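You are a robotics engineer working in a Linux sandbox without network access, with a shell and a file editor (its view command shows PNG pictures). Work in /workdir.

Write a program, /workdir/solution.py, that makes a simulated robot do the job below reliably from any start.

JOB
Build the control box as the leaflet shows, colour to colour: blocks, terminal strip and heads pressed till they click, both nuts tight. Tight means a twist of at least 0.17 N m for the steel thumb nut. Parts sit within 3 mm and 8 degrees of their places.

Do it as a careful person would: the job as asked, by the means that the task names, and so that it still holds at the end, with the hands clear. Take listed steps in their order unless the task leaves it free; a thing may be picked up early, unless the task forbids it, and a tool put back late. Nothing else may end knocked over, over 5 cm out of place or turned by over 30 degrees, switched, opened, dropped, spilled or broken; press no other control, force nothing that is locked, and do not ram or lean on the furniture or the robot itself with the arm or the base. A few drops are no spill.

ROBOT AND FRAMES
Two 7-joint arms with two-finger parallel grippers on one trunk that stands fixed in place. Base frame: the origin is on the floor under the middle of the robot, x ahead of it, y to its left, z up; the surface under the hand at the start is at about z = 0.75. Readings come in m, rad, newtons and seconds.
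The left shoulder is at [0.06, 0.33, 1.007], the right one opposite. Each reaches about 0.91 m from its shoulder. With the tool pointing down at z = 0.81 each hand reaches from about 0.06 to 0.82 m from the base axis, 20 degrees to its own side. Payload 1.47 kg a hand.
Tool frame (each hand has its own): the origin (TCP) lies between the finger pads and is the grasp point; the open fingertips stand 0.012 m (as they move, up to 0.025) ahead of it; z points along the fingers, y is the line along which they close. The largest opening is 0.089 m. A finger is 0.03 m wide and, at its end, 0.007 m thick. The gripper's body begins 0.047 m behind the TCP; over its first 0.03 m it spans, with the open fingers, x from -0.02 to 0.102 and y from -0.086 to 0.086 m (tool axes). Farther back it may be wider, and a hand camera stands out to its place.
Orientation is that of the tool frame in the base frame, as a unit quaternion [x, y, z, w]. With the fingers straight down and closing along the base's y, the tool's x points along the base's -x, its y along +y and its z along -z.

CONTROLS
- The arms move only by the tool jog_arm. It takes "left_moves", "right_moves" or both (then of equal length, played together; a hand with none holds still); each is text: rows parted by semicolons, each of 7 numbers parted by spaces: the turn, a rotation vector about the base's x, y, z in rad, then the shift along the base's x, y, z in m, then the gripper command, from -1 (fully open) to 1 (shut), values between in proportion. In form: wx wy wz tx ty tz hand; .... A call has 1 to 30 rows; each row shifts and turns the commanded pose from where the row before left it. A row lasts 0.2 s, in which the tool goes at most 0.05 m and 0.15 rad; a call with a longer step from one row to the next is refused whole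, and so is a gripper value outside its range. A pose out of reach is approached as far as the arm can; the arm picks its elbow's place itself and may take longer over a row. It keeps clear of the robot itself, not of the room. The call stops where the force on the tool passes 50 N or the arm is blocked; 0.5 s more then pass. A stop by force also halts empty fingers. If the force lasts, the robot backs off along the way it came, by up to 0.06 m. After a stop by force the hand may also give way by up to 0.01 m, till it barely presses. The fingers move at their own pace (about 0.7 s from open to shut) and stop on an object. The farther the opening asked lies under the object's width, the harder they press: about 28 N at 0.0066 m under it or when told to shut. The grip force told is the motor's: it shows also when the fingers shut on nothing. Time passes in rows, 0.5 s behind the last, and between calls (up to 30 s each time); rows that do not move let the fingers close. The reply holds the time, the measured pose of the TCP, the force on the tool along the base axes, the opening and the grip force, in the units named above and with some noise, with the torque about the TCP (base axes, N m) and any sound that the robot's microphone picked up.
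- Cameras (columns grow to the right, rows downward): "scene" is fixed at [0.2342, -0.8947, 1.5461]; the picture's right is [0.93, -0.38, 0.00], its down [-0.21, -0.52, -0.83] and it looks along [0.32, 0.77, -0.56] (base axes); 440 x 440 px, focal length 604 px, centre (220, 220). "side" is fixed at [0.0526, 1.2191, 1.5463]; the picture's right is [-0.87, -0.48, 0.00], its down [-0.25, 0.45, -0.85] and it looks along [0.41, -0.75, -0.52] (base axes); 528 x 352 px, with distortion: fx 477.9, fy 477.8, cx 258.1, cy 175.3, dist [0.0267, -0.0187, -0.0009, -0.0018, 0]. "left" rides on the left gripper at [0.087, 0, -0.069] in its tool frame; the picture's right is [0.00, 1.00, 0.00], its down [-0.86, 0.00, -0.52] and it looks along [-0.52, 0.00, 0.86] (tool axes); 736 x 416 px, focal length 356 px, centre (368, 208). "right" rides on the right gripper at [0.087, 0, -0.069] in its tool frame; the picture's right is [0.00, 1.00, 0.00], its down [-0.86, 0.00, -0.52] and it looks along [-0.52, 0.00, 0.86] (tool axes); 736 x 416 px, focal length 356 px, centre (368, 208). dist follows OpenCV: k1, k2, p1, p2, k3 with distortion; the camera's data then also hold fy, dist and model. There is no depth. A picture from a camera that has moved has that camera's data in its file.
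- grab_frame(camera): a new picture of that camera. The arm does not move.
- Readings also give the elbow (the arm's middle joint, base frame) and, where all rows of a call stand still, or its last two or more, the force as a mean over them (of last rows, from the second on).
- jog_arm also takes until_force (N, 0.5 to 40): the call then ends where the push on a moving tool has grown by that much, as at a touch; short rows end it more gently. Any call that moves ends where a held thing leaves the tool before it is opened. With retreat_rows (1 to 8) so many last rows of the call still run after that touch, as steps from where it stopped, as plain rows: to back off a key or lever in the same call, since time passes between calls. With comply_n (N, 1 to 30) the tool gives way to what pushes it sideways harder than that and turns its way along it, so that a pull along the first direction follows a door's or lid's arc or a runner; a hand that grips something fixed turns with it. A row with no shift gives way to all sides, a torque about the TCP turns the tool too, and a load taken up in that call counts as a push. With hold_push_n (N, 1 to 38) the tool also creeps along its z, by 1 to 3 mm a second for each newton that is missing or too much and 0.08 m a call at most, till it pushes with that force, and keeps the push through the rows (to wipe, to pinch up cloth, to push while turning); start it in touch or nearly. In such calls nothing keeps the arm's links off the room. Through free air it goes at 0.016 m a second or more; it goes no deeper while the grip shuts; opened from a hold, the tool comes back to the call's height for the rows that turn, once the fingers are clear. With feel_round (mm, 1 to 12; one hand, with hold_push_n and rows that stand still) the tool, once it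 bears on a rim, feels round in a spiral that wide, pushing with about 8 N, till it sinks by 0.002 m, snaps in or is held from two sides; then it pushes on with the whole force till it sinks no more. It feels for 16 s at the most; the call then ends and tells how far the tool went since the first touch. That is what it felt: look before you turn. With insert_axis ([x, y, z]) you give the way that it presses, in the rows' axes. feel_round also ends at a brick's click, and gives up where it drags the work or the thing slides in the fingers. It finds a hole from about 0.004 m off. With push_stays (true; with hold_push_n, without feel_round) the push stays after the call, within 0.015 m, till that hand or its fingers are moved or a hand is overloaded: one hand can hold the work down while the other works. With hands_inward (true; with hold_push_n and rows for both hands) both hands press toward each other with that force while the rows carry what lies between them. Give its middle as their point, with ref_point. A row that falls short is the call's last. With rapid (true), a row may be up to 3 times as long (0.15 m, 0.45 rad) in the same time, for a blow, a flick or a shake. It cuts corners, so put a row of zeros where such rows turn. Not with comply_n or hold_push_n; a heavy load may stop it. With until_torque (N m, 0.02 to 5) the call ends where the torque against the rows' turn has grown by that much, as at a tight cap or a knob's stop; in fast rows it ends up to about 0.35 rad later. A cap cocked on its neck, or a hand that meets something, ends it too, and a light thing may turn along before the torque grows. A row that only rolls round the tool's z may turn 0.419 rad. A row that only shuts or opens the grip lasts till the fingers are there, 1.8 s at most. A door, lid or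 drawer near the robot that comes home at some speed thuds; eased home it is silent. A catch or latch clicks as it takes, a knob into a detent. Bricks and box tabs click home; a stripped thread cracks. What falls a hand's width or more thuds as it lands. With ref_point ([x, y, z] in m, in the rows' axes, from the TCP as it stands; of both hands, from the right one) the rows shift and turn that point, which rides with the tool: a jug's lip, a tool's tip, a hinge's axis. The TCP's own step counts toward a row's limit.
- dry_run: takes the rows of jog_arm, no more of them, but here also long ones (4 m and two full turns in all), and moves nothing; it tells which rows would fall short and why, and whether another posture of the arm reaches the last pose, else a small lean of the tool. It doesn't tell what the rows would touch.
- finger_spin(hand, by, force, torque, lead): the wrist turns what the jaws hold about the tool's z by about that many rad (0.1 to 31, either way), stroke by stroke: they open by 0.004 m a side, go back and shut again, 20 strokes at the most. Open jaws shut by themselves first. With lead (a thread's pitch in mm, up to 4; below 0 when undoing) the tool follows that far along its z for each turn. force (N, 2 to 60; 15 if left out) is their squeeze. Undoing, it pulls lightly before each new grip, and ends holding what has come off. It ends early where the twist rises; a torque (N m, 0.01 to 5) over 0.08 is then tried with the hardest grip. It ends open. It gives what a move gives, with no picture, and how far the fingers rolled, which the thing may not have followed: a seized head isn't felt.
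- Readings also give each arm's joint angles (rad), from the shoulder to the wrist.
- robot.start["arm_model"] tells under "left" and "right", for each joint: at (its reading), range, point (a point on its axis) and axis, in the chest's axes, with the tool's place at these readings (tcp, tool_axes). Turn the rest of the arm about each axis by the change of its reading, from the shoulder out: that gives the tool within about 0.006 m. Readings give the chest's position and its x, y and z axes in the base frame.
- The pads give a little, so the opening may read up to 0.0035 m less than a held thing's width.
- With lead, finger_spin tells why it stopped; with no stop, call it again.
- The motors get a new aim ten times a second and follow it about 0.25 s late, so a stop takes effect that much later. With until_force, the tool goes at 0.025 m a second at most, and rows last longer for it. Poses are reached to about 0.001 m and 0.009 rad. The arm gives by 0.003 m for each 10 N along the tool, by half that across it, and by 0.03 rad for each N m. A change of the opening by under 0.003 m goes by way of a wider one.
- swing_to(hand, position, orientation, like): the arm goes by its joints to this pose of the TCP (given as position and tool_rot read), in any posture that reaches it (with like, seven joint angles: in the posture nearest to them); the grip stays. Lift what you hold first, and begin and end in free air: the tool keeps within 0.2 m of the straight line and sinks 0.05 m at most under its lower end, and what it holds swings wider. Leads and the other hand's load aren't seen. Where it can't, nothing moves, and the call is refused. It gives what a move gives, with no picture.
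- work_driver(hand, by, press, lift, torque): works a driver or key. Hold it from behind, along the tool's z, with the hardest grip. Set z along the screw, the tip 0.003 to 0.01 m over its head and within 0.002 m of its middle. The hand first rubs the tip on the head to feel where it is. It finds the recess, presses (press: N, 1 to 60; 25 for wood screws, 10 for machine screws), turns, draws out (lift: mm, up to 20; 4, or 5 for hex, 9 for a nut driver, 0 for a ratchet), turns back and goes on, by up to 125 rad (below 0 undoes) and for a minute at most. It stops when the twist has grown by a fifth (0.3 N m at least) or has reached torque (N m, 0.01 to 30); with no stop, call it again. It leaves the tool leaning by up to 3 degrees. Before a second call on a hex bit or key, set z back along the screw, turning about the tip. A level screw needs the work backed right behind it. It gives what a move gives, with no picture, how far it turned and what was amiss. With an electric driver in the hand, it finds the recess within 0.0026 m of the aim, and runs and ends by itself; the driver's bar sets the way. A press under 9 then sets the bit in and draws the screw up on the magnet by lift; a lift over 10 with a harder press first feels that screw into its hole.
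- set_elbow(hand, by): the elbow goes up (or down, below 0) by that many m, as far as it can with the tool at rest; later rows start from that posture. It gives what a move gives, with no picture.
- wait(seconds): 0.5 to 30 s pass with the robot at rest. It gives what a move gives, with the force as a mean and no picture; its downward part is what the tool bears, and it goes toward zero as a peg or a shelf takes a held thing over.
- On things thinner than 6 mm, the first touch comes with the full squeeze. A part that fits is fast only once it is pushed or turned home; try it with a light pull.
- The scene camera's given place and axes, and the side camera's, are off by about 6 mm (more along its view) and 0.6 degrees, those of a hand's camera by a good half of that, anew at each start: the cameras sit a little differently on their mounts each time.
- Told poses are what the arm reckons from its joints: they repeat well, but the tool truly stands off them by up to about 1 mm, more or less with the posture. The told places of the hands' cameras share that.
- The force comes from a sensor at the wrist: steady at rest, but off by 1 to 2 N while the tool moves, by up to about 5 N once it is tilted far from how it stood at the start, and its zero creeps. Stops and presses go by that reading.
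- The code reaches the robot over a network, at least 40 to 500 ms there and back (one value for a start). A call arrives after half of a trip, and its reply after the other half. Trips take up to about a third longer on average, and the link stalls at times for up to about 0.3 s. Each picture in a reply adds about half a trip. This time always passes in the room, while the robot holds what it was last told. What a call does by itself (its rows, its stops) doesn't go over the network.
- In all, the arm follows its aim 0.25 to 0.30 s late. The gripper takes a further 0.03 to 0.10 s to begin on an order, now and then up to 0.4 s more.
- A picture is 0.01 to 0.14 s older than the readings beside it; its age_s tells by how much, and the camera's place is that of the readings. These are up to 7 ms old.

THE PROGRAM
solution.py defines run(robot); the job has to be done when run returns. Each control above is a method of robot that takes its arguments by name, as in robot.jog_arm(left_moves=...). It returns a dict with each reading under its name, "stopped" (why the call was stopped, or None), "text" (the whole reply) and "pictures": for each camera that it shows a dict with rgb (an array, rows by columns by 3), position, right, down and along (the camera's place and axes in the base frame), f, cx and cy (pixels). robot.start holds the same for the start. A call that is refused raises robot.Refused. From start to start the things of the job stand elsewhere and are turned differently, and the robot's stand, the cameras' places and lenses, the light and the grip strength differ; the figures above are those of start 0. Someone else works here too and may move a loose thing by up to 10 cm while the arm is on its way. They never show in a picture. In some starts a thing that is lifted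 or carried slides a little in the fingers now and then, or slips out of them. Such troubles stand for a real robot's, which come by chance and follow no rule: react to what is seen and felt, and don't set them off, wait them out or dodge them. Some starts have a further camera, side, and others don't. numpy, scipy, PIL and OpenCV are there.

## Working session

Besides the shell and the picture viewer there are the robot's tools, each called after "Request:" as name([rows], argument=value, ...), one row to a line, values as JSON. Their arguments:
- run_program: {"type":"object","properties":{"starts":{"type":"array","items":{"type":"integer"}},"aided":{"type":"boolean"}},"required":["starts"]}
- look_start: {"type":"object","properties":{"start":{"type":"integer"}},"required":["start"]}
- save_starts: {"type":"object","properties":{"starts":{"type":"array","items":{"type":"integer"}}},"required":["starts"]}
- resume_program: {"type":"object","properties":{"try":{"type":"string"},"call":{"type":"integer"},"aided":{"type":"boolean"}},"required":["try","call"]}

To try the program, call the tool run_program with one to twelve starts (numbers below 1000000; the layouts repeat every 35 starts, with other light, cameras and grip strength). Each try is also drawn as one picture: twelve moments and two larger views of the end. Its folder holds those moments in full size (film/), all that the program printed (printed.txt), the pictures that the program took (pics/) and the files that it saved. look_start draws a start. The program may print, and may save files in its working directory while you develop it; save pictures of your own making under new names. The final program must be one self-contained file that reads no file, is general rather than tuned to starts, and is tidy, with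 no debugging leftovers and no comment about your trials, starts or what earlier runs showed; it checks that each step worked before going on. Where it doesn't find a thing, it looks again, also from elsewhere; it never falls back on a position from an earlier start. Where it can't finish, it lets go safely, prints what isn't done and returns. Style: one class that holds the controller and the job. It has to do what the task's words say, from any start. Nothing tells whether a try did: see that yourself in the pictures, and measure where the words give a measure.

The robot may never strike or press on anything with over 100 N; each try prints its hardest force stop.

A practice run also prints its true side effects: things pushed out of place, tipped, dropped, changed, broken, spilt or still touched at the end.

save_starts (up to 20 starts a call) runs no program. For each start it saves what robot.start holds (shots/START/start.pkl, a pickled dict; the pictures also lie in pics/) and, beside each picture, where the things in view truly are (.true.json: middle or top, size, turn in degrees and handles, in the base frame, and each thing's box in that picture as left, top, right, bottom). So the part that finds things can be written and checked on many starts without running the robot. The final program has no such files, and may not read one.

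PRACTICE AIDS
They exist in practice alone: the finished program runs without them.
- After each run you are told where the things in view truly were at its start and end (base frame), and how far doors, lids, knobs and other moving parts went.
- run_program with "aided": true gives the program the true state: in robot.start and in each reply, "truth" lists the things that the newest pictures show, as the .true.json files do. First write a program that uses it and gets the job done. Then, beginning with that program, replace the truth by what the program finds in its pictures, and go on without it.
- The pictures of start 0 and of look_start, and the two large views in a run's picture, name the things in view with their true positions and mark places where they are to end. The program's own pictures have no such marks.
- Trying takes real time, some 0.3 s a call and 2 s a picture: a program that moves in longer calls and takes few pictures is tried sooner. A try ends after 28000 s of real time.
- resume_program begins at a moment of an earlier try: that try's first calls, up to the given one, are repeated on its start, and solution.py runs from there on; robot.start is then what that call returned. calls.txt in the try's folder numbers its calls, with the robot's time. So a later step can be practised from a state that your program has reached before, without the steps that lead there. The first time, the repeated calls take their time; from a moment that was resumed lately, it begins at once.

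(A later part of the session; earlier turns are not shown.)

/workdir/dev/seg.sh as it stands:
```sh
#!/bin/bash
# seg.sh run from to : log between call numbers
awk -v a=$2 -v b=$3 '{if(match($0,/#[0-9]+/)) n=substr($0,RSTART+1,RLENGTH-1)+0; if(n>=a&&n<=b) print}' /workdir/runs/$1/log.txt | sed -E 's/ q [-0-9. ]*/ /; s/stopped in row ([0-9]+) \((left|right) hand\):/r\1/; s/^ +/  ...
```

```bash
cd /workdir && cat dev/wrap.py && cat mk.sh && cat dev/sum.py && ls runs | tail -12
```

```text
# ================= development wrapper =================
import pickle as _pk, time as _time, traceback as _tb, os as _os
np.set_printoptions(precision=4, suppress=True, linewidth=200)
def L(*a): open('log.txt', 'a').write(' '.join(map(str, a)) + '\n')
_KINDS = {k.name: k for k in [BASE] + [k for k, _ in STEPS]}
def _P(p): return '(%.4f %.4f %.4f y%.1f t%.1f)' % (*p[:3, 3], np.degrees(heading(p)), np.degrees(tilt(p)))
class _Robot:
    def __init__(s, r, n=0): s.r, s.start, s.Refused, s.n, s.b = r, r.start, r.Refused, n, None
    def __getattr__(s, name):
        def call(**k):
            s.n += 1; h = s.b.hand; r = _inject(s, k) if name == 'jog_arm' else getattr(s.r, name)(**k)
            _moves(s, r)
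            if name == 'wait' and k['seconds'] > .6: L('      #%d twist' % s.n, r[h + '_torque'][2], r[h + '_finger_force'])
            if name == 'grab_frame':
                c = dict(r['pictures'][k['camera']]); c['rgb'] = cv2.imencode('.png', c['rgb'])[1]
                _pk.dump(dict(cam=c, hand=h, read={a: v for a, v in s.b.reading.items() if a not in ('pictures', 'text', 'truth')}, truth=r.get('truth'), state=_state(s.b)), open('v%04d_look.pkl' % s.n, 'wb'))
                L('    #%d look' % s.n, _held_truth(s.b, r))
            elif name != 'wait':
                st = (r['stopped'] or '').replace("the force on the tool changed by as much as was asked; the commanded pose now lies on the row's line, as far along as the tool got", 'TOUCH')
                ex = {a: v for a, v in r.items() if not (a.startswith(('left', 'right', 'chest', 'stopped')) or a in ('text', 'truth', 'pictures', 't'))}
                L('      #%d' % s.n, name[:5], h[0], k.get('until_force', ''), 't', r['t'], r[h + '_position'], 'F', r[h + '_ft_force'], 'gap', r[h + '_finger_gap'], 'q', ' '.join('%.1f' % q for q in r[h + '_joint angles']), st, ex or '')
            return r
        return call
_TN = {'base':'control box base','cover':'control box cover','red block':'contact block','green block':'contact block','blue block':'contact block','thumb nut':'steel thumb nut','collar':'button collar','mushroom head':'stop mushroom','start head':'start button head'}
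_TRUTH = []
def _err(kind, pose, frame=np.eye(4)):
    mid = carry(pose, (0, 0, kind.high[2] / 2))
    c = [t for t in _TRUTH if t['name'] == _TN.get(kind.name, kind.name)]
    if not c: return ''
    t = min(c, key=lambda t: np.linalg.norm(t['centre'] - mid))
    return 'ERR %s tilt %s' % (((mid - t['centre']) @ frame[:3, :3] * 1000).round(1), t['tilt'])
def _held_truth(b, r):
    _TRUTH[:] = r.get('truth') or []
    return 'held ' + _err(b.held.kind, b.tool @ b.grip, level(b.tool, 0)) if b.held else ''
_SEEN = {}
def _moves(s, r):
    for name in {t['name'] for t in r.get('truth') or []}:
        now = [t for t in r['truth'] if t['name'] == name]; old = _SEEN.setdefault(name, [])
        for t in now:
            c = np.array(t['centre'])
            if all(np.linalg.norm(c - o) > .004 for o in old):
                if s.n > 56 and not DROP and not (s.b.held and _TN.get(s.b.held.kind.name, s.b.held.kind.name) == name and r[s.b.hand + '_finger_gap'] > .009): L('  * #%d moved' % s.n, name.split()[-1], t['centre'], 'y%d t%d' % (t.get('yaw', 0), t.get('tilt', 0)))
                old.append(c)
def _idx(l, x): return next((i for i, t in enumerate(l) if t is x), None)
def _state(b):
    d = {k: v for k, v in vars(b).items() if k not in ('robot', 'reading', 'things', 'anchor', 'held', 'last_view')}
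    d.update(things=[{**vars(t), 'kind': t.kind.name, 'step': _idx([s for _, s in STEPS], t.seat)} for t in b.things], anchor=_idx(b.things, b.anchor), held=_idx(b.things, b.held))
    return d
def _restore(b, d):
    vars(b).update(d); b.things = [Record(**{**t, 'kind': _KINDS[t['kind']], 'seat': t['seat'] if t['step'] is None else STEPS[t['step']][1]}) for t in d['things']]
    b.anchor = None if d['anchor'] is None else b.things[d['anchor']]; b.held = None if d['held'] is None else b.things[d['held']]
def _trace(name, before=None, after=None):
    f = getattr(BoxBuilder, name)
    def g(s, *a, **k):
        if before: L(before(s, *a))
        try: r = f(s, *a, **k)
        except Exception as e:
            if not getattr(e, 'told', 0): L('!! SETBACK #%d in' % s.robot.n, name, repr(e)); e.told = 1
            raise
        if after: L(after(s, r, *a))
        return r
    setattr(BoxBuilder, name, g)
_fit_pose = fit_pose
def fit_pose(view, kind, guess, *a, **k):
    import sys
    r = _fit_pose(view, kind, guess, *a, **k); who = sys._getframe(1).f_code.co_name
    if who in ('insert', 'confirm', 'found_seated') or a[1:] and a[1] is SEATED or who == 'fit' and a[1] is GRIPPED or who == 'locate' and (apart(guess, view.tool) < .03 + kind.high[0] or r.seen > 40 and r.support < .5):
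        L('    ~', who, kind.name, 'sup %.2f n %d' % (r.support, r.seen), _P(r.pose), 'd', (step_between(guess, r.pose) * 1000).round(1), _err(kind, r.pose, level(view.tool, 0)))
    return r
_trace('take_stock', after=lambda s, r: 'STOCK ' + '; '.join('%s %.2f %s' % (t.kind.name, t.score, t.pose[:2, 3].round(3)) for t in s.things))
_trace('fit_part', lambda s, k, seat: '== %s x%.0f  #%d t %.0f cpu %.0f' % (k.name, seat[0, 3] * 1000, s.robot.n, s.reading['t'], _time.process_time()))
_trace('pick', lambda s, p: '  pick %s %s %s cost %.2f lean %.2f open %.0f w %.0f -> %s' % (p.thing.kind.name, p.hand, _P(p.thing.pose), p.cost, lean_of(p.thing.pose @ p.hold), p.opening * 1000, p.width * 1000, ''))
_trace('put_down', lambda s, *a: '  put_down')
_trace('search', lambda s, t: '  search ' + t.kind.name + _P(t.pose), lambda s, r, t: '  found ' + _P(t.pose))
for _n in ('insert', 'place_base', 'persist', 'park'): _trace(_n)
_mg = BoxBuilder.measure_grip
def _measure_grip(s, view):
    g = view.tool @ s.grip; ok = _mg(s, view); p = view.tool @ s.grip
    d = step_between(g, p)
    if abs(d[3:]).max() > .001: L('  * grip', s.held.kind.name[-5:], (d[3:] @ level(view.tool, 0)[:3, :3] * 1000).round(1), 't%.0f' % np.degrees(tilt(p)), _err(s.held.kind, p, level(view.tool, 0)))
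    return ok
BoxBuilder.measure_grip = _measure_grip
DROP = 0.0
_INJ = Record(left=None, rng=None, count={})
def _inject(s, k):
    key = s.b.hand + '_moves'; rows = k[key].split(';')
    if _INJ.left is None or not s.b.held or 'until_force' in k: return s.r.jog_arm(**k)
    if _INJ.left >= len(rows): _INJ.left -= len(rows); return s.r.jog_arm(**k)
    at, _INJ.left = _INJ.left, None
    rows = (rows + ['0 0 0 0 0 0 1'] * 3)[:min(at + 3, 30)]
    rows = [r if i < at else r.rsplit(' ', 1)[0] + ' %.3f' % max(-1, 1 - 2 * (s.b.gap + .012) / OPEN) for i, r in enumerate(rows)]
    s.r.jog_arm(**{key: ';'.join(rows)}); s.n += 2
    s.r.jog_arm(**{key: ';'.join(['0 0 0 0 0 0.02 ' + rows[-1].split()[-1]] * 2)})
    L('  * INJECT', s.b.held.kind.name)
    return s.r.jog_arm(**{key: '0 0 0 0 0 0 1;0 0 0 0 0 0 1'})
_ins = BoxBuilder.insert
def _insert(s, seat):
    _INJ.rng = _INJ.rng or np.random.default_rng(int(list(s.robot.start['pictures'].values())[0]['rgb'].sum()) + int(DROP * 1000))
    _INJ.count[id(seat)] = _INJ.count.get(id(seat), 0) + 1
    if _INJ.count[id(seat)] == 1 and _INJ.rng.random() < DROP * (.4 if s.held.kind is COVER else 1):
        goal = s.release_pose(s.seat_goals(s.held.kind, seat)) @ inverse(s.grip)
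        _INJ.left = int(_INJ.rng.integers(1, len(between(s.hand, s.tool, goal)) + 9))
    try: return _ins(s, seat)
    finally: _INJ.left = None
BoxBuilder.insert = _insert
_per = BoxBuilder.persist
def _persist(s, step, *a):
    try: return _per(s, step, *a)
    except (RuntimeError, LookupError):
        if not DROP or not a or a[0] is COVER: raise
        L('!! SETBACK #0 GAVE UP on', a[0].name)
        t = max((t for t in s.things if t.kind is a[0] and t.seat is None), key=lambda t: t.lost + (not s.lies_flat(t)) + tilt(t.pose))
        if s.held: s.let_go()
        t.seat, t.lost = a[1], False; s.things = [t for t in s.things if not t.lost]
BoxBuilder.persist = _persist
_fa = fit_anyhow
def fit_anyhow(scenes, kind, line, seats):
    r = _fa(scenes, kind, line, seats)
    L('  * exam', kind.name[-6:], '%.2f' % r.support, *(['t%.0f' % np.degrees(tilt(r.pose)), _err(kind, r.pose)] if r.support else []))
    _pk.dump((kind.name, line), open('x%04d.pkl' % _B[0].robot.n, 'wb'))
    return r
_B = []
RESUME = None
def run(robot):
    r = _Robot(robot); b = r.b = BoxBuilder(r); _B.append(b)
    if RESUME:
        d = _pk.loads(RESUME[1]); r.n = RESUME[0]; _restore(b, d); b.take_stock = b.look; b.place_base = lambda: True
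        _s = _state
        globals()['_state'] = lambda b: {k: v for k, v in _s(b).items() if not callable(v)}
    try: b.build()
    except Exception: L(_tb.format_exc()); raise
    L('END t', b.reading['t'], 'cpu', _time.process_time())
#!/bin/bash
# mk.sh [final | DROP probability] : build solution.py (with the dev logging wrapper unless 'final')
cd /workdir; cat src/*.py > solution.py; [ "$1" = final ] || sed "s/^DROP = 0.0/DROP = ${1:-0.0}/" dev/wrap.py >> solution.py; python -m py_compile solution.py; wc -l solution.py
import sys,re,glob
for pat in sys.argv[1:]:
  for d in sorted(glob.glob(f'/workdir/runs/{pat}{"" if "start" in pat else "_*"}')):
    out=[];seen={}
    for l in open(d+'/log.txt'):
        if l.startswith('=='):
            m=re.match(r'== (.*) x(\S+)\s+#(\d+)',l);name=m[1].split()[-1][:5];cur=m[3]
        elif l.startswith('  pick'):
            m=re.match(r'  pick (.*) (left|right) .*cost (\S+) lean (\S+)',l);out.append('%s@%s%s%s'%(m[1].split()[-1][:5],globals().get('cur',''),m[2][0],'' if float(m[4])<.05 else '/'+m[4][1:3]))
        elif l.startswith('  put_down'): out.append('PUT')
        elif l.startswith('  search'): out.append('SEARCH')
        elif ' moved ' in l and re.search(r'(0\.81\d|0\.799|0\.776|0\.774|0\.765|0\.832|0\.828|0\.809)\] y\S+ t[0-5]$',l.strip()): pass
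        elif l.startswith('  * grip') and max(abs(float(x)) for x in re.findall(r'-?\d+\.\d*',l))<2.6: pass
        elif l.startswith('  *'): out.append(re.sub(' +',' ',l.strip())[:80])
        elif l.startswith('    ~ insert'): out[-1]+='.'
        elif l.startswith('!!'):
            t=re.sub(r"RuntimeError\(|'\)+|'",'',l[11:].strip())[:150];k=t.split(' ',1)[1];seen[k]=seen.get(k,0)+1
            out.append('\n   !! '+t+'\n    ' if seen[k]<3 else '!!')
        elif l.startswith(('END','Trace')) or 'Error' in l: out.append(l.strip()[:150])
    print(d.split('/')[-1],' '.join(out))
024_start33
024_start34
025_start34
026_start34
027_start34
028_start34
029_start47
029_start49
029_start53
029_start63
029_start65
029_start67
```

```bash
cd /workdir && export OMP_NUM_THREADS=1 OPENBLAS_NUM_THREADS=1; grep -c . runs/029_*/log.txt; grep -H "GAVE UP" runs/029_*/log.txt; python dev/sum.py 029_start47 029_start49 029_start67 | cut -c1-1400
```

```text
runs/029_start47/log.txt:1743
runs/029_start49/log.txt:1252
runs/029_start53/log.txt:912
runs/029_start63/log.txt:2183
runs/029_start65/log.txt:986
runs/029_start67/log.txt:1015
runs/029_start47/log.txt:!! SETBACK #0 GAVE UP on collar
runs/029_start49/log.txt:!! SETBACK #0 GAVE UP on collar
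runs/029_start67/log.txt:!! SETBACK #0 GAVE UP on thumb nut
029_start47 block@56l * INJECT red block 
   !! #71 in insert the red block slipped out of the fingers
     SEARCH * exam block 0.69 t131 ERR [-1.7 0.3 0.1] tilt 129 block@71l/.6 PUT SEARCH * exam block 0.88 t169 ERR [-0.6 -0.1 -0.4] tilt 169 block@102l/.2 PUT SEARCH * exam block 0.91 t180 ERR [ 0.3 -0.2 -0.9] tilt 180 block@133l/.0 PUT SEARCH * exam block 0.79 t90 ERR [-0.3 -0.2 -1.1] tilt 90 block@163r/.0 PUT SEARCH * exam block 0.81 t0 ERR [-0.6 0.2 -1.6] tilt 0 block@198r. block@237r/.2 block@241r 
   !! #249 in insert the green block slipped out of the fingers
     SEARCH * exam block 0.79 t0 ERR [ 0. 0.4 -0.9] tilt 0 block@249r. block@288r. gland@310l. strip@336l * INJECT terminal strip 
   !! #346 in insert the terminal strip slipped out of the fingers
     SEARCH * exam strip 0.71 t90 ERR [-0.5 0.3 -1. ] tilt 90 strip@346l/.0 PUT SEARCH * exam strip 0.82 t0 ERR [-0.4 0.6 -0.7] tilt 0 strip@376l. cover@417l. nut@439l. nut@546r. colla@641r. colla@663r * INJECT collar 
   !! #673 in insert the collar slipped out of the fingers
     SEARCH * exam collar 0.00 * exam collar 0.00 * exam collar 0.00 * exam collar 0.00 * exam collar 0.00 * exam collar 0.00 * exam collar 0.00 * exam collar 0.00 * exam collar 0.00 * exam collar 0.00 * exam collar 0.00 
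   !! #963 in search LookupError(the collar is nowhere to be seen
     
   !! #0 GAVE UP on collar
     colla@963r/.2. plung@986r * INJECT plunger 
   !! #996 in insert the plunger slipped out of the fingers
     SEARCH * exam lunger 0.00 * exam lunger 0.83 t90 ERR [-0.1 0.7 -1.2] tilt 90 plung@996r. plung@1048r/.5 PUT SEARCH * exam lunger 0.81 t0 ERR [-0.5 0.3 -1.1] tilt 180 plung@1063r. lamp@1104r SEARCH * exam t lamp 0.64 t90 ERR [-1.2 -1. -1.6] tilt 90 lamp@1125r/.0 PUT * grip lamp [-1. 0.2 -2.2] t51 ERR [ 3. -0.5 -2.8] tilt 46 SEARCH * exam t lamp 0.70 t90 ERR [-1.8 0.2 -1.7] tilt 90 lamp@1139r/.0 lamp@1162r/.0 PUT SEARCH * exam t lamp 0.68 t0 ERR [-1. 0.2 -0.2] tilt 0 lamp@1176r lamp@1199r. head@1220r. head@1243r/.2 * INJECT start head 
   !! #1253 in insert the start head slipped out of the fingers
     SEARCH * exam t head 0.81 t90 head@1253l/.6 PUT SEARCH * exam t head 0.83 t90 head@1290r/.0 PUT SEARCH * exam t head 0.72 t0 head@1325r. lens@1367r/.2 * INJECT lamp lens 
   !! #1377 in insert the lamp lens slipped out of the fingers
     SEARCH * exam p lens 0.76 t180 lens@1377r/.0 PUT SEARCH * exam p lens 0.76 t131 lens@1411l/.6 PUT SEARCH * exam p lens 0.72 t90 lens@1447l/.0 PUT SEARCH * exam p lens 0.71 t0 lens@1478l. END t 3845.2 cpu 497.16828853
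029_start49 block@56l. block@80l. block@102l * INJECT blue block 
   !! #115 in insert the blue block slipped out of the fingers
     SEARCH * exam block 0.87 t89 ERR [ 0.2 0.5 -1.2] tilt 90 block@115l/.0 PUT 
   !! #140 in put_down the blue block slipped out of the fingers
     SEARCH * exam block 0.88 t90 ERR [-0.5 0.3 -1.1] tilt 90 block@140l/.7 PUT * grip block [-3.6 0.2 2. ] t95 ERR [ 1.1 0. -0.3] tilt 95 SEARCH * exam block 0.84 t90 ERR [-0.4 0.1 -0.9] tilt 90 block@174r/.9 PUT SEARCH * exam block 0.84 t0 ERR [ 0.1 0.1 -0.8] tilt 0 block@209r. gland@252r. strip@273l * INJECT terminal strip 
   !! #285 in insert the terminal strip slipped out of the fingers
     SEARCH * exam strip 0.74 t90 ERR [-0.9 0.6 -0.8] tilt 90 strip@285l PUT SEARCH * exam strip 0.75 t90 ERR [-0.8 0.7 -0.9] tilt 90 strip@316l/.9 PUT SEARCH * exam strip 0.85 t0 ERR [-0.1 0.6 0. ] tilt 0 strip@347l. cover@388l. nut@409l * INJECT thumb nut 
   !! #419 in insert the thumb nut slipped out of the fingers
     SEARCH nut@419l nut@454r. colla@548l. colla@574l * INJECT collar 
   !! #584 in insert the collar slipped out of the fingers
     SEARCH * exam collar 0.00 * exam collar 0.00 * exam collar 0.00 * exam collar 0.00 * exam collar 0.00 * exam collar 0.00 * exam collar 0.00 * exam collar 0.00 
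   !! #831 in search LookupError(the collar is nowhere to be seen
     
   !! #0 GAVE UP on collar
     colla@831l/.2. plung@854l. plung@876l * INJECT plunger 
   !! #886 in insert the plunger slipped out of the fingers
     SEARCH * exam lunger 0.85 t90 ERR [-0.1 0.7 -0.6] tilt 90 plung@886l PUT SEARCH * exam lunger 0.85 t90 ERR [ 0.1 0.3 -0.7] tilt 90 plung@919l/.0 PUT SEARCH * exam lunger 0.77 t0 ERR [ 0.2 0.6 -0.5] tilt 180 plung@950l. lamp@989r. head@1014l. head@1039l. lens@1063l. END t 2513.3 cpu 334.058685016
029_start67 block@56r. block@78l. block@103l. gland@124l 
   !! #133 in insert the cable gland slipped out of the fingers
     SEARCH * exam gland 0.79 t0 ERR [ 0.1 0.6 -1.7] tilt 0 gland@133l. strip@172l * INJECT terminal strip 
   !! #182 in insert the terminal strip slipped out of the fingers
     SEARCH * exam strip 0.83 t0 ERR [ 0. 0.2 -0.6] tilt 0 strip@182l. cover@223l * grip cover [ 0.5 -0. -6. ] t0 ERR [ 0.5 -0.3 -0.2] tilt 0. nut@247l. nut@353l. 
   !! #438 in fit_part the fingers lost the nut
     SEARCH nut@438l SEARCH nut@452l SEARCH nut@460l SEARCH nut@468l SEARCH nut@476l SEARCH nut@484l SEARCH nut@492l SEARCH nut@500l SEARCH nut@508l SEARCH nut@516l SEARCH nut@524l SEARCH nut@532l SEARCH nut@540l SEARCH nut@548l SEARCH nut@556l SEARCH nut@564l SEARCH nut@572l SEARCH nut@580l SEARCH nut@588l SEARCH 
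   !! #596 in persist the fingers lost the nut
     
   !! #0 GAVE UP on thumb nut
     colla@596l. colla@618r * INJECT collar 
   !! #630 in insert the collar slipped out of the fingers
     SEARCH colla@640r. plung@662r. plung@684l. lamp@708r. head@731l. head@756l. lens@780r. END t 1735.5 cpu 87.347447244
```

```bash
cd /workdir && dev/seg.sh 029_start67 345 470 230 | cut -c1-260
```

```text
 #345 finge l [0.5545, 0.1667, 0.8303] F [-0.4, -0.9, 0.4] gap 0.0357 {'fingers rolled': 2.007, 'strokes': 2}
 #346 finge l [0.5544, 0.1664, 0.8298] F [0.2, -0.9, 0.2] gap 0.0357 {'fingers rolled': 2.007, 'strokes': 2}
 #347 finge l [0.5543, 0.1663, 0.8296] F [-0.3, -0.3, 0.3] gap 0.0357 {'fingers rolled': 2.007, 'strokes': 2}
 #348 finge l [0.5547, 0.1665, 0.8295] F [0.4, -0.7, 0.2] gap 0.0357 the twist at the wrist rose to the torque asked for {'fingers rolled': 0.82, 'strokes': 2}
 #349  l 4 [0.5547, 0.1665, 0.8319] F [0.1, -0.4, 0.2] gap 0.0357 
 #350 finge l [0.555, 0.1669, 0.8316] F [0.1, -0.5, 0.4] gap 0.0367 the twist at the wrist rose to the torque asked for {'fingers rolled': 0.017, 'strokes': 2}
 #351  l [0.555, 0.1672, 0.8653] F [0.1, -0.7, 0.1] gap 0.036 
 #353 look 
 ~ locate cover sup 0.86 n 326 (0.5607 0.0691 0.7737 y-86.1 t0.1) d [-0.7 0.8 10.4 -1.3 0.3 -0.3] ERR [-0.2 0.2 -0.3] tilt 0
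 ~ confirm thumb nut sup 0.79 n 82 (0.5537 0.1663 0.8042 y-86.1 t1.8) d [-30.5 -4.3 0. -0.3 0.4 0.6] ERR [-0.5 -0.2 0.9] tilt 0
== thumb nut x97 #353 cpu 45
 pick thumb nut left (0.5882 -0.1059 0.7499 y-0.0 t0.0) cost 0.01 lean 0.00 open 38 w 24 -> 
 #354  l [0.555, 0.1672, 0.8652] F [0.0, -0.5, 0.1] gap 0.036 
 #355  l [0.5879, -0.1065, 0.8635] F [0.4, -0.7, 0.1] gap 0.0381 
 #357 look 
 ~ locate thumb nut sup 0.75 n 80 (0.5884 -0.1061 0.7499 y-0.0 t0.0) d [-0. -0.1 0. 0.2 -0.1 -0.1] ERR [-0.3 -0.2 0.6] tilt 0
 #358  l 5 [0.5882, -0.1063, 0.7927] F [0.1, -0.7, 0.5] gap 0.0381 
 #359  l 5 [0.5882, -0.1058, 0.7798] F [0.3, -0.7, 0.0] gap 0.0381 
 #360  l [0.5881, -0.1058, 0.7794] F [-0.1, -0.7, 0.5] gap 0.0241 
 #361  l [0.5445, 0.0061, 0.868] F [0.2, -0.6, 0.3] gap 0.0241 
 #363 look held ERR [-0.3 0.3 0.3] tilt 1
 ~ fit thumb nut sup 0.85 n 53 (0.5447 0.0059 0.8386 y123.9 t0.3) d [-5. -2.2 0. -0.2 0.3 -0. ] ERR [0.2 0.3 0.3] tilt 1
 ~ locate cover sup 0.74 n 274 (0.5608 0.0691 0.7741 y-86.0 t0.0) d [-0.7 -0.4 1.5 -0.2 -0.1 0.1] ERR [0.2 0.2 0.1] tilt 0
 #364  l [0.5679, -0.0281, 0.8684] F [-0.3, -0.7, -0.5] gap 0.0241 
 #365  l [0.5675, -0.0276, 0.8557] F [0.0, -0.4, -0.2] gap 0.0241 
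 #367 look held ERR [-0.2 0.4 -0.2] tilt 0
 ~ fit thumb nut sup 0.84 n 50 (0.5678 -0.0274 0.8261 y123.9 t0.1) d [-3.2 -1.2 -0. 0. -0. -0. ] ERR [-0.2 0.4 -0.2] tilt 0
 ~ insert cover sup 0.90 n 84 (0.5608 0.0689 0.7738 y-86.1 t0.0) d [ 0.2 -0.1 -1.4 0. -0.2 -0.3] ERR [ 0. 0.2 -0.2] tilt 0
 #368  l [0.5676, -0.0283, 0.8493] F [-0.1, -0.3, 0.0] gap 0.0241 
 #369  l [0.5676, -0.0284, 0.8474] F [0.1, -0.6, -0.3] gap 0.0241 
 #370  l [0.5672, -0.028, 0.8464] F [-0.1, -0.5, -0.4] gap 0.0241 
 #371  l 3 [0.5667, -0.0277, 0.8395] F [0.2, -1.1, 0.4] gap 0.0241 r5 TOUCH 
 #372  l [0.5678, -0.0273, 0.8392] F [-0.5, -1.1, -2.0] gap 0.0235 
 #373  l [0.5671, -0.0275, 0.8398] F [0.3, -0.2, 0.5] gap 0.0309 
 #374  l [0.5673, -0.0276, 0.8393] F [0.0, -0.2, 0.6] gap 0.0309 
 #375  l [0.5647, -0.028, 0.8387] F [0.4, -0.8, 0.4] gap 0.0309 
 #376  l [0.5642, -0.0277, 0.8392] F [-2.3, -0.4, 0.8] gap 0.0245 
 #377  l [0.5642, -0.0277, 0.8392] F [-2.3, -0.4, 1.0] gap 0.0245 
 #378  l [0.5645, -0.0273, 0.839] F [-0.1, -0.6, 0.5] gap 0.0309 
 #379  l [0.5645, -0.0273, 0.839] F [0.0, -0.7, 0.3] gap 0.0309 
 #380  l [0.5645, -0.0273, 0.839] F [-0.1, -0.6, 0.4] gap 0.0309 
 #381  l [0.5643, -0.0275, 0.8391] F [-3.0, 0.4, 0.8] gap 0.0245 
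 #382  l [0.5643, -0.0276, 0.8391] F [-2.8, 0.3, 0.7] gap 0.0245 
 #383  l [0.5648, -0.0275, 0.8382] F [-0.2, -0.8, 0.3] gap 0.0309 
 #384  l [0.5648, -0.0275, 0.8383] F [-0.3, -0.7, 0.3] gap 0.0309 
 #385  l [0.5648, -0.0275, 0.8383] F [-0.2, -0.6, 0.4] gap 0.0309 
 #386  l [0.5645, -0.0277, 0.8384] F [-0.4, -0.7, 0.2] gap 0.0245 
 #387  l [0.5645, -0.0277, 0.8384] F [-0.2, -0.9, 0.2] gap 0.0245 
 #388  l [0.5645, -0.0277, 0.8383] F [0.0, -0.5, 0.0] gap 0.0309 
 #389  l [0.5645, -0.0277, 0.8383] F [0.2, -0.6, 0.1] gap 0.0309 
 #390  l [0.5645, -0.0277, 0.8383] F [0.0, -0.7, 0.1] gap 0.0309 
 #391  l [0.5645, -0.0277, 0.8384] F [-0.1, -0.9, 0.1] gap 0.0245 
 #392  l [0.5645, -0.0277, 0.8384] F [-0.2, -0.7, 0.3] gap 0.0245 
 #393  l [0.5645, -0.0277, 0.8383] F [-0.1, -0.7, 0.1] gap 0.0309 
 #394  l [0.5646, -0.0273, 0.8372] F [-0.1, -0.3, 0.0] gap 0.0309 
 #395  l [0.5646, -0.0274, 0.8373] F [-0.2, -0.3, 0.1] gap 0.0309 
 #396  l [0.5646, -0.0274, 0.8374] F [-0.1, -0.5, -0.3] gap 0.0245 
 #397  l [0.5646, -0.0274, 0.8374] F [-0.2, -0.5, 0.1] gap 0.0245 
 #398  l [0.5646, -0.0274, 0.8373] F [-0.3, -0.7, 0.1] gap 0.0309 
 #399  l [0.5646, -0.0273, 0.8373] F [-0.4, -0.6, 0.1] gap 0.0309 
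 #400  l [0.5646, -0.0273, 0.8373] F [0.1, -0.9, 0.2] gap 0.0309 
 #401  l [0.5645, -0.0273, 0.8374] F [0.0, -0.8, 0.1] gap 0.0245 
 #402  l [0.5645, -0.0273, 0.8374] F [-0.1, -0.7, 0.1] gap 0.0245 
 #403  l [0.5645, -0.0273, 0.8373] F [0.1, -0.8, 0.2] gap 0.0309 
 #404  l [0.5645, -0.0273, 0.8373] F [0.0, -0.7, 0.1] gap 0.0309 
 #405  l [0.5645, -0.0273, 0.8373] F [-0.2, -0.9, 0.2] gap 0.0309 
 #406  l [0.5646, -0.0275, 0.837] F [0.0, -1.1, 0.5] gap 0.0245 
 #407  l [0.5646, -0.0275, 0.837] F [-0.2, -0.9, 0.5] gap 0.0245 
 #408  l [0.5646, -0.0275, 0.837] F [-0.1, -0.8, 0.4] gap 0.0309 
 #409  l [0.5647, -0.0276, 0.836] F [0.0, -0.6, 0.4] gap 0.0309 
 #410  l [0.5645, -0.0277, 0.836] F [-0.2, -0.7, 0.5] gap 0.0309 
 #411  l [0.5646, -0.0277, 0.8361] F [-0.2, -0.6, 0.5] gap 0.0245 
 #412  l [0.5646, -0.0277, 0.8361] F [-0.3, -0.9, 0.6] gap 0.0245 
 #413  l [0.5646, -0.0276, 0.836] F [0.0, -0.8, 0.4] gap 0.0303 
 #414  l [0.5646, -0.0276, 0.836] F [0.0, -0.8, 0.6] gap 0.0303 
 #415  l [0.5646, -0.0276, 0.836] F [-0.1, -0.8, 0.3] gap 0.0303 
 #416  l [0.5646, -0.0276, 0.8361] F [0.2, -0.5, 0.3] gap 0.0245 
 #417  l [0.5646, -0.0276, 0.8361] F [0.3, -0.7, 0.2] gap 0.0245 
 #418  l [0.5646, -0.0276, 0.8361] F [0.1, -0.8, 0.2] gap 0.0303 
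 #419  l [0.5646, -0.0276, 0.8361] F [0.1, -0.7, 0.2] gap 0.0303 
 #420  l [0.5646, -0.0276, 0.8361] F [0.2, -0.5, 0.0] gap 0.0303 
 #421  l [0.5646, -0.0276, 0.8361] F [0.2, -0.4, 0.3] gap 0.0245 
 #422  l [0.5646, -0.0276, 0.8361] F [0.1, -0.8, 0.3] gap 0.0245 
 #423  l [0.5646, -0.0276, 0.8357] F [0.0, -0.4, 0.1] gap 0.0303 
 #424  l [0.5646, -0.0275, 0.8357] F [0.3, -0.4, 0.3] gap 0.0303 
 #425  l [0.5646, -0.0275, 0.8357] F [0.0, -0.4, 0.4] gap 0.0303 
 #426  l [0.5645, -0.0276, 0.8357] F [-0.4, -0.1, 2.4] gap 0.0245 
 #427  l [0.5645, -0.0276, 0.8357] F [-0.1, -0.4, 3.0] gap 0.0245 
 #428  l [0.5645, -0.0276, 0.8357] F [-0.1, -0.9, 0.0] gap 0.0303 
 #429  l [0.5645, -0.0276, 0.8345] F [-0.4, -0.4, 0.3] gap 0.0303 
 #430  l [0.5644, -0.0277, 0.8346] F [-0.1, -0.6, 0.4] gap 0.0303 
 #431  l [0.5644, -0.0277, 0.8346] F [-0.3, -0.5, 0.5] gap 0.0245 
 #432  l [0.5644, -0.0277, 0.8346] F [-0.2, -0.6, 0.3] gap 0.0245 
 #433  l [0.5644, -0.0277, 0.8346] F [-0.2, -0.6, 0.5] gap 0.0303 
 #434  l [0.5644, -0.0277, 0.8346] F [-0.2, -0.6, 0.2] gap 0.0303 
 #435  l [0.5644, -0.0277, 0.8346] F [-0.2, -0.6, 0.2] gap 0.0303 
 #436  l [0.5645, -0.0277, 0.8346] F [-0.4, -0.7, 0.1] gap 0.0245 
 #437 finge l [0.5609, -0.0286, 0.8341] F [-0.5, -0.3, 0.2] gap 0.036 {'fingers rolled': 2.007, 'strokes': 3}
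 #438 finge l [0.5582, -0.0287, 0.8358] F [-1.2, -2.4, 1.4] gap 0.0561 {'fingers rolled': 2.007, 'strokes': 3}
!! SETBACK #438 in fit_part RuntimeError('the fingers lost the nut')
== thumb nut x97 #438 cpu 47
 search thumb nut(0.5664 -0.0277 0.8100 y124.0 t0.6)
 #439  l [0.4829, 0.0271, 1.0771] F [-0.1, -0.7, 0.2] gap 0.036 
 #440 swing l [0.4816, 0.0261, 1.077] F [-0.3, -0.5, 0.2] gap 0.036 
 #441  l [0.4817, 0.0261, 1.0766] F [-0.2, -0.3, 0.3] gap 0.036 
 #442  l [0.5279, -0.0286, 0.9705] F [-0.2, -0.8, 0.3] gap 0.0887 
 #444 look 
 ~ locate cover sup 0.80 n 526 (0.5564 0.0747 0.7739 y-88.2 t0.1) d [ -0.7 -1.1 -36.1 -4.4 5.8 -0.1] ERR [-0.4 0.2 -0.1] tilt 0
 ~ found_seated thumb nut sup 0.92 n 90 (0.5594 -0.0215 0.8048 y-88.2 t1.2) d [-14.8 14.3 -0. -0.1 0.7 0.9] ERR [-0.5 -0.6 -3.5] tilt 0
 found (0.5594 -0.0215 0.8048 y-88.2 t1.2)
 pick thumb nut left (0.5594 -0.0215 0.8048 y-88.2 t1.2) cost 0.25 lean 0.00 open 38 w 24 -> 
 #445  l [0.5279, -0.0286, 0.9705] F [-0.4, -0.8, 0.4] gap 0.0887 
 #446  l [0.5604, -0.0213, 0.8508] F [-0.3, -0.8, 0.6] gap 0.0377 
 #448 look 
 ~ locate thumb nut sup 0.47 n 82 (0.5572 -0.0184 0.8052 y-88.2 t1.2) d [ 1.3 1.4 -0. -2.2 3. 0.3] ERR [ 4. -0.4 -3.1] tilt 0
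 ~ locate thumb nut sup 0.60 n 82 (0.5572 -0.0185 0.8052 y-88.2 t1.2) d [ 1.6 1.8 -0. -2.1 2.9 0.4] ERR [ 3.9 -0.4 -3.1] tilt 0
 search thumb nut(0.5594 -0.0215 0.8048 y-88.2 t1.2)
 #449  l [0.5606, -0.0214, 0.9311] F [-0.3, -0.6, 0.1] gap 0.0377 
 #450  l [0.5304, -0.0214, 0.9698] F [0.1, -0.7, 0.6] gap 0.0884 
 #452 look 
 ~ locate cover sup 0.82 n 530 (0.5565 0.0747 0.7740 y-88.2 t0.1) d [-0.6 -1.1 -0.2 0.1 -0. 0. ] ERR [-0.5 0.3 0. ] tilt 0
 ~ found_seated thumb nut sup 0.90 n 94 (0.5595 -0.0217 0.8049 y-88.2 t1.2) d [-19. 7.1 -0. -0. 0.5 0.8] ERR [-0.6 -0.4 -3.4] tilt 0
 found (0.5595 -0.0217 0.8049 y-88.2 t1.2)
== thumb nut x97 #452 cpu 49
 pick thumb nut left (0.5595 -0.0217 0.8049 y-88.2 t1.2) cost 0.27 lean 0.00 open 38 w 24 -> 
 #453  l [0.5305, -0.0214, 0.9697] F [-0.3, -0.7, 0.8] gap 0.0884 
 #454  l [0.5599, -0.0212, 0.8502] F [-0.4, -0.3, 0.0] gap 0.0381 
 #456 look 
 ~ locate thumb nut sup 0.46 n 79 (0.5592 -0.0175 0.8051 y-88.2 t1.2) d [ 0.1 0.1 -0. -0.3 4.2 0.2] ERR [ 4.6 -0.2 -3.2] tilt 0
 search thumb nut(0.5595 -0.0217 0.8049 y-88.2 t1.2)
 #457  l [0.5598, -0.0218, 0.9302] F [-0.1, -0.6, 0.0] gap 0.0381 
 #458  l [0.5303, -0.02, 0.9697] F [-0.3, -0.3, 0.3] gap 0.0887 
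 #460 look 
 ~ locate cover sup 0.83 n 530 (0.5564 0.0746 0.7739 y-88.2 t0.1) d [-0.6 -0.9 -0.2 -0.1 -0.1 -0.1] ERR [-0.4 0.4 -0.1] tilt 0
 ~ found_seated thumb nut sup 0.92 n 83 (0.5594 -0.0219 0.8051 y-88.2 t1.4) d [-21.9 9.4 -0. -0.1 0.4 1.1] ERR [-0.4 -0.3 -3.2] tilt 0
 found (0.5594 -0.0219 0.8051 y-88.2 t1.4)
== thumb nut x97 #460 cpu 50
 pick thumb nut left (0.5594 -0.0219 0.8051 y-88.2 t1.4) cost 0.24 lean 0.00 open 38 w 24 -> 
 #461  l [0.5302, -0.0201, 0.9696] F [0.0, -0.3, 0.7] gap 0.0887 
 #462  l [0.559, -0.0217, 0.8504] F [-0.4, -0.3, 0.5] gap 0.0377 
 #464 look 
 ~ locate thumb nut sup 0.48 n 81 (0.5575 -0.0186 0.8054 y-88.2 t1.4) d [ 0.7 1.4 -0. -1.9 3.3 0.3] ERR [ 3.8 -0.6 -2.9] tilt 0
 ~ locate thumb nut sup 0.60 n 81 (0.5576 -0.0188 0.8055 y-88.2 t1.4) d [ 1.1 2.5 -0.1 -1.8 3.1 0.4] ERR [ 3.6 -0.5 -2.8] tilt 0
 search thumb nut(0.5594 -0.0219 0.8051 y-88.2 t1.4)
 #465  l [0.5597, -0.0225, 0.9313] F [-0.3, 0.1, 0.1] gap 0.0377 
 #466  l [0.5282, -0.0212, 0.9694] F [-0.1, -0.3, 0.5] gap 0.0887 
 #468 look 
 ~ locate cover sup 0.83 n 531 (0.5568 0.0746 0.7740 y-88.2 t0.1) d [-0.7 -1.1 0. 0.4 0. -0. ] ERR [-0.7 0.3 -0. ] tilt 0
 ~ found_seated thumb nut sup 0.91 n 92 (0.5598 -0.0218 0.8049 y-88.2 t1.2) d [-19.2 8.2 -0. 0. 0.5 0.9] ERR [-0.9 -0.3 -3.4] tilt 0
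 found (0.5598 -0.0218 0.8049 y-88.2 t1.2)
== thumb nut x97 #468 cpu 51
 pick thumb nut left (0.5598 -0.0218 0.8049 y-88.2 t1.2) cost 0.26 lean 0.00 open 38 w 24 -> 
 #469  l [0.5283, -0.0212, 0.9693] F [0.1, -0.5, 0.5] gap 0.0887 
 #470  l [0.5604, -0.0214, 0.851] F [-0.1, -0.2, 0.3] gap 0.0377 
```

```bash
cd /workdir && cat src/d_find.py
```

```text
# ---------------------------------------------------------------- measuring and finding

# How far a pose may be from its guess: turns about x, y, z, then shifts along them.
STANDING = np.array([0.002, 0.002, 0.3, 0.02, 0.02, 0.0004])
KNOWN = np.array([0.001, 0.001, 0.003, 0.0004, 0.0004, 0.0003])
SEATED = np.array([0.03, 0.03, 0.03, 0.0005, 0.0005, 0.003])
GRIPPED = np.array([0.01, 0.01, 0.01, 0.001, 0.0004, 0.0001])
SLID = np.array([0.03, 0.1, 0.02, 0.002, 0.0006, 0.002])
FREE = np.array([0.2, 0.2, 0.2, 0.01, 0.01, 0.01])

RESTS = [np.eye(4), turn(y=np.pi / 2), turn(x=np.pi / 2), turn(y=-np.pi / 2), turn(x=-np.pi / 2), turn(y=np.pi)]


def robust_step(slopes, errors, weight, state, reach):
    """Least-squares step that discounts stray edges, for a state whose prior spread is one."""
    step = np.zeros(len(state))
    for scale in (reach, reach / 2, reach / 4, reach / 5):
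        trust = weight / (1 + ((errors + slopes @ step) / scale) ** 2)
        step = -np.linalg.solve(slopes.T @ (slopes * trust[:, None]) + np.eye(len(state)),
                                slopes.T @ (trust * errors) + state)
    return step


def fit_mount(views):
    """Where the camera truly sits on the tool, from pictures of the fingers at several openings."""
    spread, state = np.array([0.005] * 3 + [0.003] * 3), np.zeros(6)
    for reach in (24, 12, 6, 3, 2, 2):
        terms = []
        for view in views:
            view.pose = view.tool @ CAMERA @ stepped(np.eye(4), state * spread)
            edges = match_edges(view, [view.fingers], reach)
            errors, points, gradient = edge_errors(view, view.tool, edges)
            terms.append((-np.c_[np.cross(points, gradient), gradient] * spread, errors, edges.weight))
        state += robust_step(*map(np.concatenate, zip(*terms)), state, reach)
    return CAMERA @ stepped(np.eye(4), state * spread)


def pose_slopes(view, pose, edges):
    """Pixel errors of matched edges, and how they change with a turn and a shift of the pose."""
    errors, _, gradient = edge_errors(view, pose, edges)
    gradient = gradient @ view.pose[:3, :3].T
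    return errors, np.c_[np.cross(edges.points @ pose[:3, :3].T, gradient), gradient]


def fit_views(scenes, kind, guess, spread=STANDING, reaches=(12, 6, 3, 2), axes=np.eye(3)):
    """Moves a part from the guess onto its edges in some views, each with the bodies that may hide it.

    Tells the pose, how many outline points are in sight, the share of them that was found,
    and by how much the edge points found outnumber those missed.
    """
    basis, state, pose = np.kron(np.eye(2), axes) * spread, np.zeros(6), guess
    if kind.ways == ROUND:
        basis[:3] -= np.outer(guess[:3, 2], guess[:3, 2] @ basis[:3])
    for reach in reaches:
        terms = []
        for view, others in scenes:
            edges = match_edges(view, [(kind.mesh, pose), view.fingers] + others, reach)
            terms.append((*pose_slopes(view, pose, edges), edges.weight, edges.border))
        errors, slopes, weight, border = map(np.concatenate, zip(*terms))
        step = robust_step(slopes @ basis, errors, weight, state, reach)
        state += step
        pose = stepped(guess, basis @ state)
    found = np.minimum(weight * 4, 1) * np.exp(-0.5 * (errors + slopes @ basis @ step) ** 2)
    return Record(kind=kind, pose=pose, seen=border.sum(), support=found[border].sum() / (border.sum() + 5),
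                  surplus=(found - np.where(border, 0.5, 0.53)).sum())


def fit_pose(view, kind, guess, others, *settings):
    return fit_views([(view, others)], kind, guess, *settings)


def doubt(view, bodies, point):
    """How uncertain a point on the first body would be if that body were measured in this view."""
    edges = visible_edges(view, bodies)
    slopes = pose_slopes(view, bodies[0][1], Record(**vars(edges), found=edges.pixels))[1]
    slopes = slopes[edges.inner != edges.outer] * STANDING
    lever = np.c_[np.cross(np.eye(3), point - bodies[0][1][:3, 3]).T, np.eye(3)][:2] * STANDING
    return np.sqrt(np.trace(lever @ np.linalg.solve(slopes.T @ slopes + np.eye(6), lever.T)))


def painted(view, quads, margin):
    """The pixels on some faces, or within a margin of them."""
    mask = np.zeros_like(view.classes)
    for corners in quads:
        cv2.fillConvexPoly(mask, corners.round().astype(np.int32), 1)
    return cv2.dilate(mask, np.ones((2 * margin + 1,) * 2)) > 0


def cleaned(view, mask):
    """A mask without specks, pinholes and the fingers."""
    mask = (mask & ~painted(view, facing(view, [view.fingers]).corners, 2)).astype(np.uint8)
    return cv2.morphologyEx(cv2.morphologyEx(mask, cv2.MORPH_OPEN, np.ones((3, 3))), cv2.MORPH_CLOSE, np.ones((3, 3)))


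def patches(view, colour):
    """Outlines of the picture's patches of one colour."""
    outlines = cv2.findContours(cleaned(view, view.classes == colour), cv2.RETR_LIST, cv2.CHAIN_APPROX_SIMPLE)[0]
    return [cv2.convexHull(o).astype(np.float32) for o in outlines if cv2.contourArea(o, True) < -30]


def odd_patches(view, kind, others):
    """The patches of about a part's colours and size that the other bodies do not account for, best first."""
    faces = facing(view, [view.fingers] + others)
    dark = painted(view, faces.corners[faces.colours == BLACK], 3) & (view.image.max(2) < 115)
    known, shown = dark & (view.classes == GREY), np.zeros_like(dark)
    for colour in (YELLOW, GREY) if kind is LAMP else (kind.colour,):
        shown |= view.classes == colour
        known |= (view.classes == colour) & painted(view, faces.corners[LOOKS_LIKE[faces.colours, colour] == 1], 3)
    regions = ndimage.label(cleaned(view, shown))[0] * cleaned(view, shown & ~known)
    found = []
    for region in np.flatnonzero(np.bincount(regions.ravel()) > 40)[1:]:
        outline = cv2.convexHull(np.argwhere(regions == region)[:, ::-1].astype(np.float32))
        spot = on_level(view, middle_of(outline), TABLE + 0.02)
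        size = cv2.contourArea(outline) * (carry(inverse(view.pose), spot)[2] / view.focal) ** 2
        found.append(Record(outline=outline, spot=spot, cost=abs(np.log(5.5 * size / ConvexHull(kind.hull).area))))
    return sorted((patch for patch in found if patch.cost < 1.3), key=cost_of)


def middle_of(outline):
    moments = cv2.moments(outline)
    return np.array([moments["m10"], moments["m01"]]) / max(moments["m00"], 1e-6)


def on_level(view, pixel, height):
    ray = view.pose[:3, :3] @ rays_of(view, pixel[None])[0]
    return view.pose[:3, 3] + ray * (height - view.pose[2, 3]) / min(ray[2], -0.1)


def guesses(view, kind, patch, height):
    """The upright poses at a height in which a part would best cover a patch."""
    corners = kind.mesh.quads[np.isin(kind.mesh.colours, (kind.colour, STEEL) if kind is NUT else kind.colour)]
    corners = np.unique(corners.reshape(-1, 3), axis=0)
    middle = (corners.min(0) + corners.max(0)) / 2 + UP * height
    spot = on_level(view, middle_of(patch), middle[2])
    scored = []
    for yaw in [0] if kind.ways == ROUND else np.arange(0, 360 // kind.ways, 5 if kind.high[0] > 0.1 else 15):
        pose = shift(*spot[:2], height) @ turn(z=np.radians(yaw)) @ shift(*-middle[:2])
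        outline = cv2.convexHull(pixels_of(view, carry(inverse(view.pose) @ pose, corners)).astype(np.float32))
        areas = cv2.contourArea(outline), cv2.contourArea(patch)
        if not 0.15 < areas[1] / max(areas[0], 1) < 3:
            break
        shared = cv2.intersectConvexConvex(outline, patch)[0]
        miss = spot - on_level(view, middle_of(outline), middle[2])
        scored.append((shared / (sum(areas) - shared), shift(*miss) @ pose))
    overlap = np.array([score for score, _ in scored])
    peaks = np.flatnonzero((overlap >= np.roll(overlap, 1)) & (overlap >= np.roll(overlap, -1)) & (overlap > 0.35))
    return [scored[i][1] for i in peaks if overlap[i] > 0.85 * overlap.max()]


def sightings(view, kind, others=(), height=TABLE):
    """Every place where a part of this kind seems to stand in the picture."""
    found = []
    for patch in patches(view, kind.colour):
        reach = int(np.clip(np.sqrt(cv2.contourArea(patch)) / 5, 6, 20))
        fits = [fit_pose(view, kind, guess, list(others), STANDING, (reach, reach // 2, 3, 2))
                for guess in guesses(view, kind, patch, height)]
        found += [fit for fit in fits if fit.support > 0.4]
    return found


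def tumbles(kind):
    """Orientations that come near any in which a fallen part may lie."""
    step, most = (0.1, 0.45) if kind.high[0] > 0.1 else (np.pi / 8, np.pi / 2 if kind.two_ended else np.pi)
    for tip in np.arange(0, most + 0.01, step):
        for toward in np.linspace(0, 2 * np.pi, int(2 * np.pi * np.sin(tip) / step) + 1, endpoint=False):
            for spin in np.arange(0, 2 * np.pi / kind.ways, step):
                yield turn(z=toward) @ turn(y=tip) @ turn(z=spin)


def likeness(view, bodies, window):
    """How well the first body's colours match the picture, and how well shaded bodies account for a window of it."""
    faces = facing(view, bodies)
    _, colour, owner, face = cast(view, faces, window)
    u, v = window.astype(int).T
    shape, rest = np.c_[np.ones(len(u)), faces.normals[face], window - window.mean(0)], np.sqrt(view.image[v, u])
    groups = 10 * owner + np.where(colour == ANY, GREY, colour)
    for group in np.unique(groups):
        chosen = groups == group
        terms = shape[chosen][:, :1 if chosen.sum() < 30 else None]
        rest[chosen] -= terms @ np.linalg.lstsq(terms, rest[chosen], rcond=None)[0]
    return LOOKS_LIKE[colour, view.classes[v, u]][owner == 0].sum() / ((owner == 0).sum() + 5), -np.log(rest.std() + 1e-3)


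def overlap(view, patch, kind, pose):
    outline = cv2.convexHull(pixels_of(view, carry(inverse(view.pose) @ pose, kind.hull)).astype(np.float32))
    shared = cv2.intersectConvexConvex(outline, patch)[0]
    return shared / (cv2.contourArea(outline) + cv2.contourArea(patch) - shared)


def likeliest(sighted, kind, poses, count):
    """So many of the poses, all turned differently, that best cover the patches sighted."""
    chosen, axes = [], slice(2 if kind.ways == ROUND else 0, 3)
    for pose in sorted(poses, key=lambda pose: -sum(overlap(view, patch, kind, pose) for view, patch in sighted)):
        if len(chosen) < count and all(abs((pose * other)[:3, axes].sum(0)).min() < 0.9 for other in chosen):
            chosen.append(pose)
    return chosen


def crossing(sighted):
    """The point where the rays through the middles of the patches sighted come nearest."""
    rays = [unit(view.pose[:3, :3] @ rays_of(view, middle_of(patch)[None])[0]) for view, patch in sighted]
    across = [np.eye(3) - np.outer(ray, ray) for ray in rays]
    return np.linalg.solve(sum(across), sum(a @ view.pose[:3, 3] for a, (view, _) in zip(across, sighted)))


def window_round(view, kind, point):
    """A grid of pixels that takes in a part with its middle at a point."""
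    square = np.mgrid[-1:1:50j, -1:1:50j, 0:1].reshape(3, -1).T * np.linalg.norm(kind.high * (1, 1, 0.5))
    pixels = pixels_of(view, carry(inverse(view.pose), point) + square).round()
    return pixels.clip(0, np.array(view.image.shape[1::-1]) - 1)


def fit_anyhow(scenes, kind, line, seats=()):
    """The pose of a part that may lie in any way near a line of points, or in a seat there, from several views."""
    def fitted(guess, spread, reaches):
        return fit_views(scenes, kind, guess, spread, reaches)

    def judged(guess, spread):
        fit = fit_views([(lenient(view), others) for view, others in scenes], kind, guess, spread, (4, 3, 2))
        alone = [fit_pose(lenient(view), kind, fit.pose, others, KNOWN, (2,)) for view, others in scenes]
        looks = [(other.support, *likeness(view, [(kind.mesh, other.pose), view.fingers] + others, window))
                 for other, (view, others), window in zip(alone, scenes, windows)]
        support, alike, shading = np.average(looks, 0, [other.seen + 1 for other in alone])
        covers = np.mean([overlap(view, patch, kind, fit.pose) for view, patch in sighted])
        sunk = max(0, TABLE - 3 * MM - bottom_of(kind, fit.pose))
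        fit.score = 0.5 * support + fit.support + alike + shading + 0.2 * (spread is not FREE) - 100 * sunk
        fit.surplus = sum(other.surplus for other in alone)
        fit.support = min(support, alike) * (covers > 0.48 and fit.seen > 80)
        return fit

    def best_of(fits):
        scale = np.mean([fit.seen + 1 for fit in fits])
        return max(fits, key=lambda fit: fit.score + 1.5 * fit.surplus / scale)

    sighted = []
    for view, others in scenes:
        trace = pixels_of(view, carry(inverse(view.pose), line))
        sighted += [(view, patch.outline) for patch in odd_patches(view, kind, others)
                    if any(cv2.pointPolygonTest(patch.outline, pixel.tolist(), True) > -12 for pixel in trace)][:1]
    if len(sighted) < 2:
        return Record(support=0)
    middle, centre = crossing(sighted), shift(z=kind.high[2] / 2)
    scenes = [(view, [(mesh, pose) for mesh, pose in others
                      if abs(carry(pose, mesh.points) - middle).max(1).min() < kind.high[0] + 0.04])
              for view, others in scenes]
    windows = [window_round(view, kind, middle) for view, _ in scenes]
    flips = [centre @ turn(*np.pi * axis) @ inverse(centre) for axis in np.eye(4, 3, -1)[:4 if kind.ways == 1 else 2]]
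    fits = [judged(fitted(seat, SEATED, (12, 6, 4)).pose, SEATED) for seat in seats if apart(seat, shift(*middle)) < 0.015]
    for rest in RESTS[:2 if kind.ways == ROUND else 3]:
        poses = [shift(*middle) @ turn(z=yaw) @ rest @ inverse(centre) for yaw in np.arange(36) * np.pi / 18]
        poses = [raised(pose, TABLE - bottom_of(kind, pose)) for pose in poses]
        fits += [judged(fitted(pose @ flip, STANDING, (12, 6, 4)).pose, STANDING)
                 for pose in likeliest(sighted, kind, poses, 3 if kind.ways == ROUND else 2) for flip in flips]
    poses = [shift(*middle) @ way @ inverse(centre) for way in tumbles(kind)]
    rough = [fitted(pose @ flip, FREE, (16, 10, 6, 4))
             for pose in likeliest(sighted, kind, poses, 8) for flip in flips[:2 if kind.ways == ROUND else 1]]
    rough = sorted(rough, key=lambda fit: -fit.support)[:2] + [best_of(fits)]
    best = best_of(fits + [judged(fitted(fit.pose @ flip, FREE, (8, 5)).pose, FREE) for fit in rough for flip in flips])
    if kind.two_ended and best.pose[2, 2] < 0:
        best.pose = best.pose @ flips[1]
    return best


def spine(kind, pose):
    """Points along a part such that discs round them, of the radius told, cover it on the table."""
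    if kind.high[0] > 0.1:
        return carry(pose, np.outer(np.linspace(-0.1, 0.1, 9), (1, 0, 0)))[:, :2], 0.035
    corners = carry(pose, kind.hull)[:, :2]
    middle = (corners.min(0) + corners.max(0)) / 2
    return middle[None], np.linalg.norm(corners - middle, axis=1).max()


def overlapping(one, other, share=0.75):
    (a, ra), (b, rb) = spine(one.kind, one.pose), spine(other.kind, other.pose)
    return np.linalg.norm(a[:, None] - b, axis=2).min() < share * (ra + rb)


def find_kit(views):
    """The parts of the kit that the pictures show, each where most of them agree."""
    wanted = [BASE] + [kind for kind, _ in STEPS]
    candidates = []
    for kind in {kind.name: kind for kind in wanted}.values():
        seen = [sightings(view, kind) for view in views]
        for fit in sum(seen, []):
            agreeing = [max([other.support for other in fits if apart(fit.pose, other.pose) < 0.005
                             and (kind.ways == ROUND or np.cos(kind.ways * (heading(fit.pose) - heading(other.pose))) > 0.9)],
                            default=0) for fits in seen]
            score = sum(max(support - 0.5, 0) for support in sorted(agreeing)[-3:]) + 0.1 * fit.support
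            candidates.append(Record(kind=kind, pose=fit.pose, seat=None, lost=False, score=score))
    things = []
    for thing in sorted(candidates, key=lambda thing: -thing.score):
        needed = sum(kind is thing.kind for kind in wanted) - sum(other.kind is thing.kind for other in things)
        if needed and thing.score > 0.36 and not any(overlapping(thing, other) for other in things):
            things.append(thing)
    return things
```

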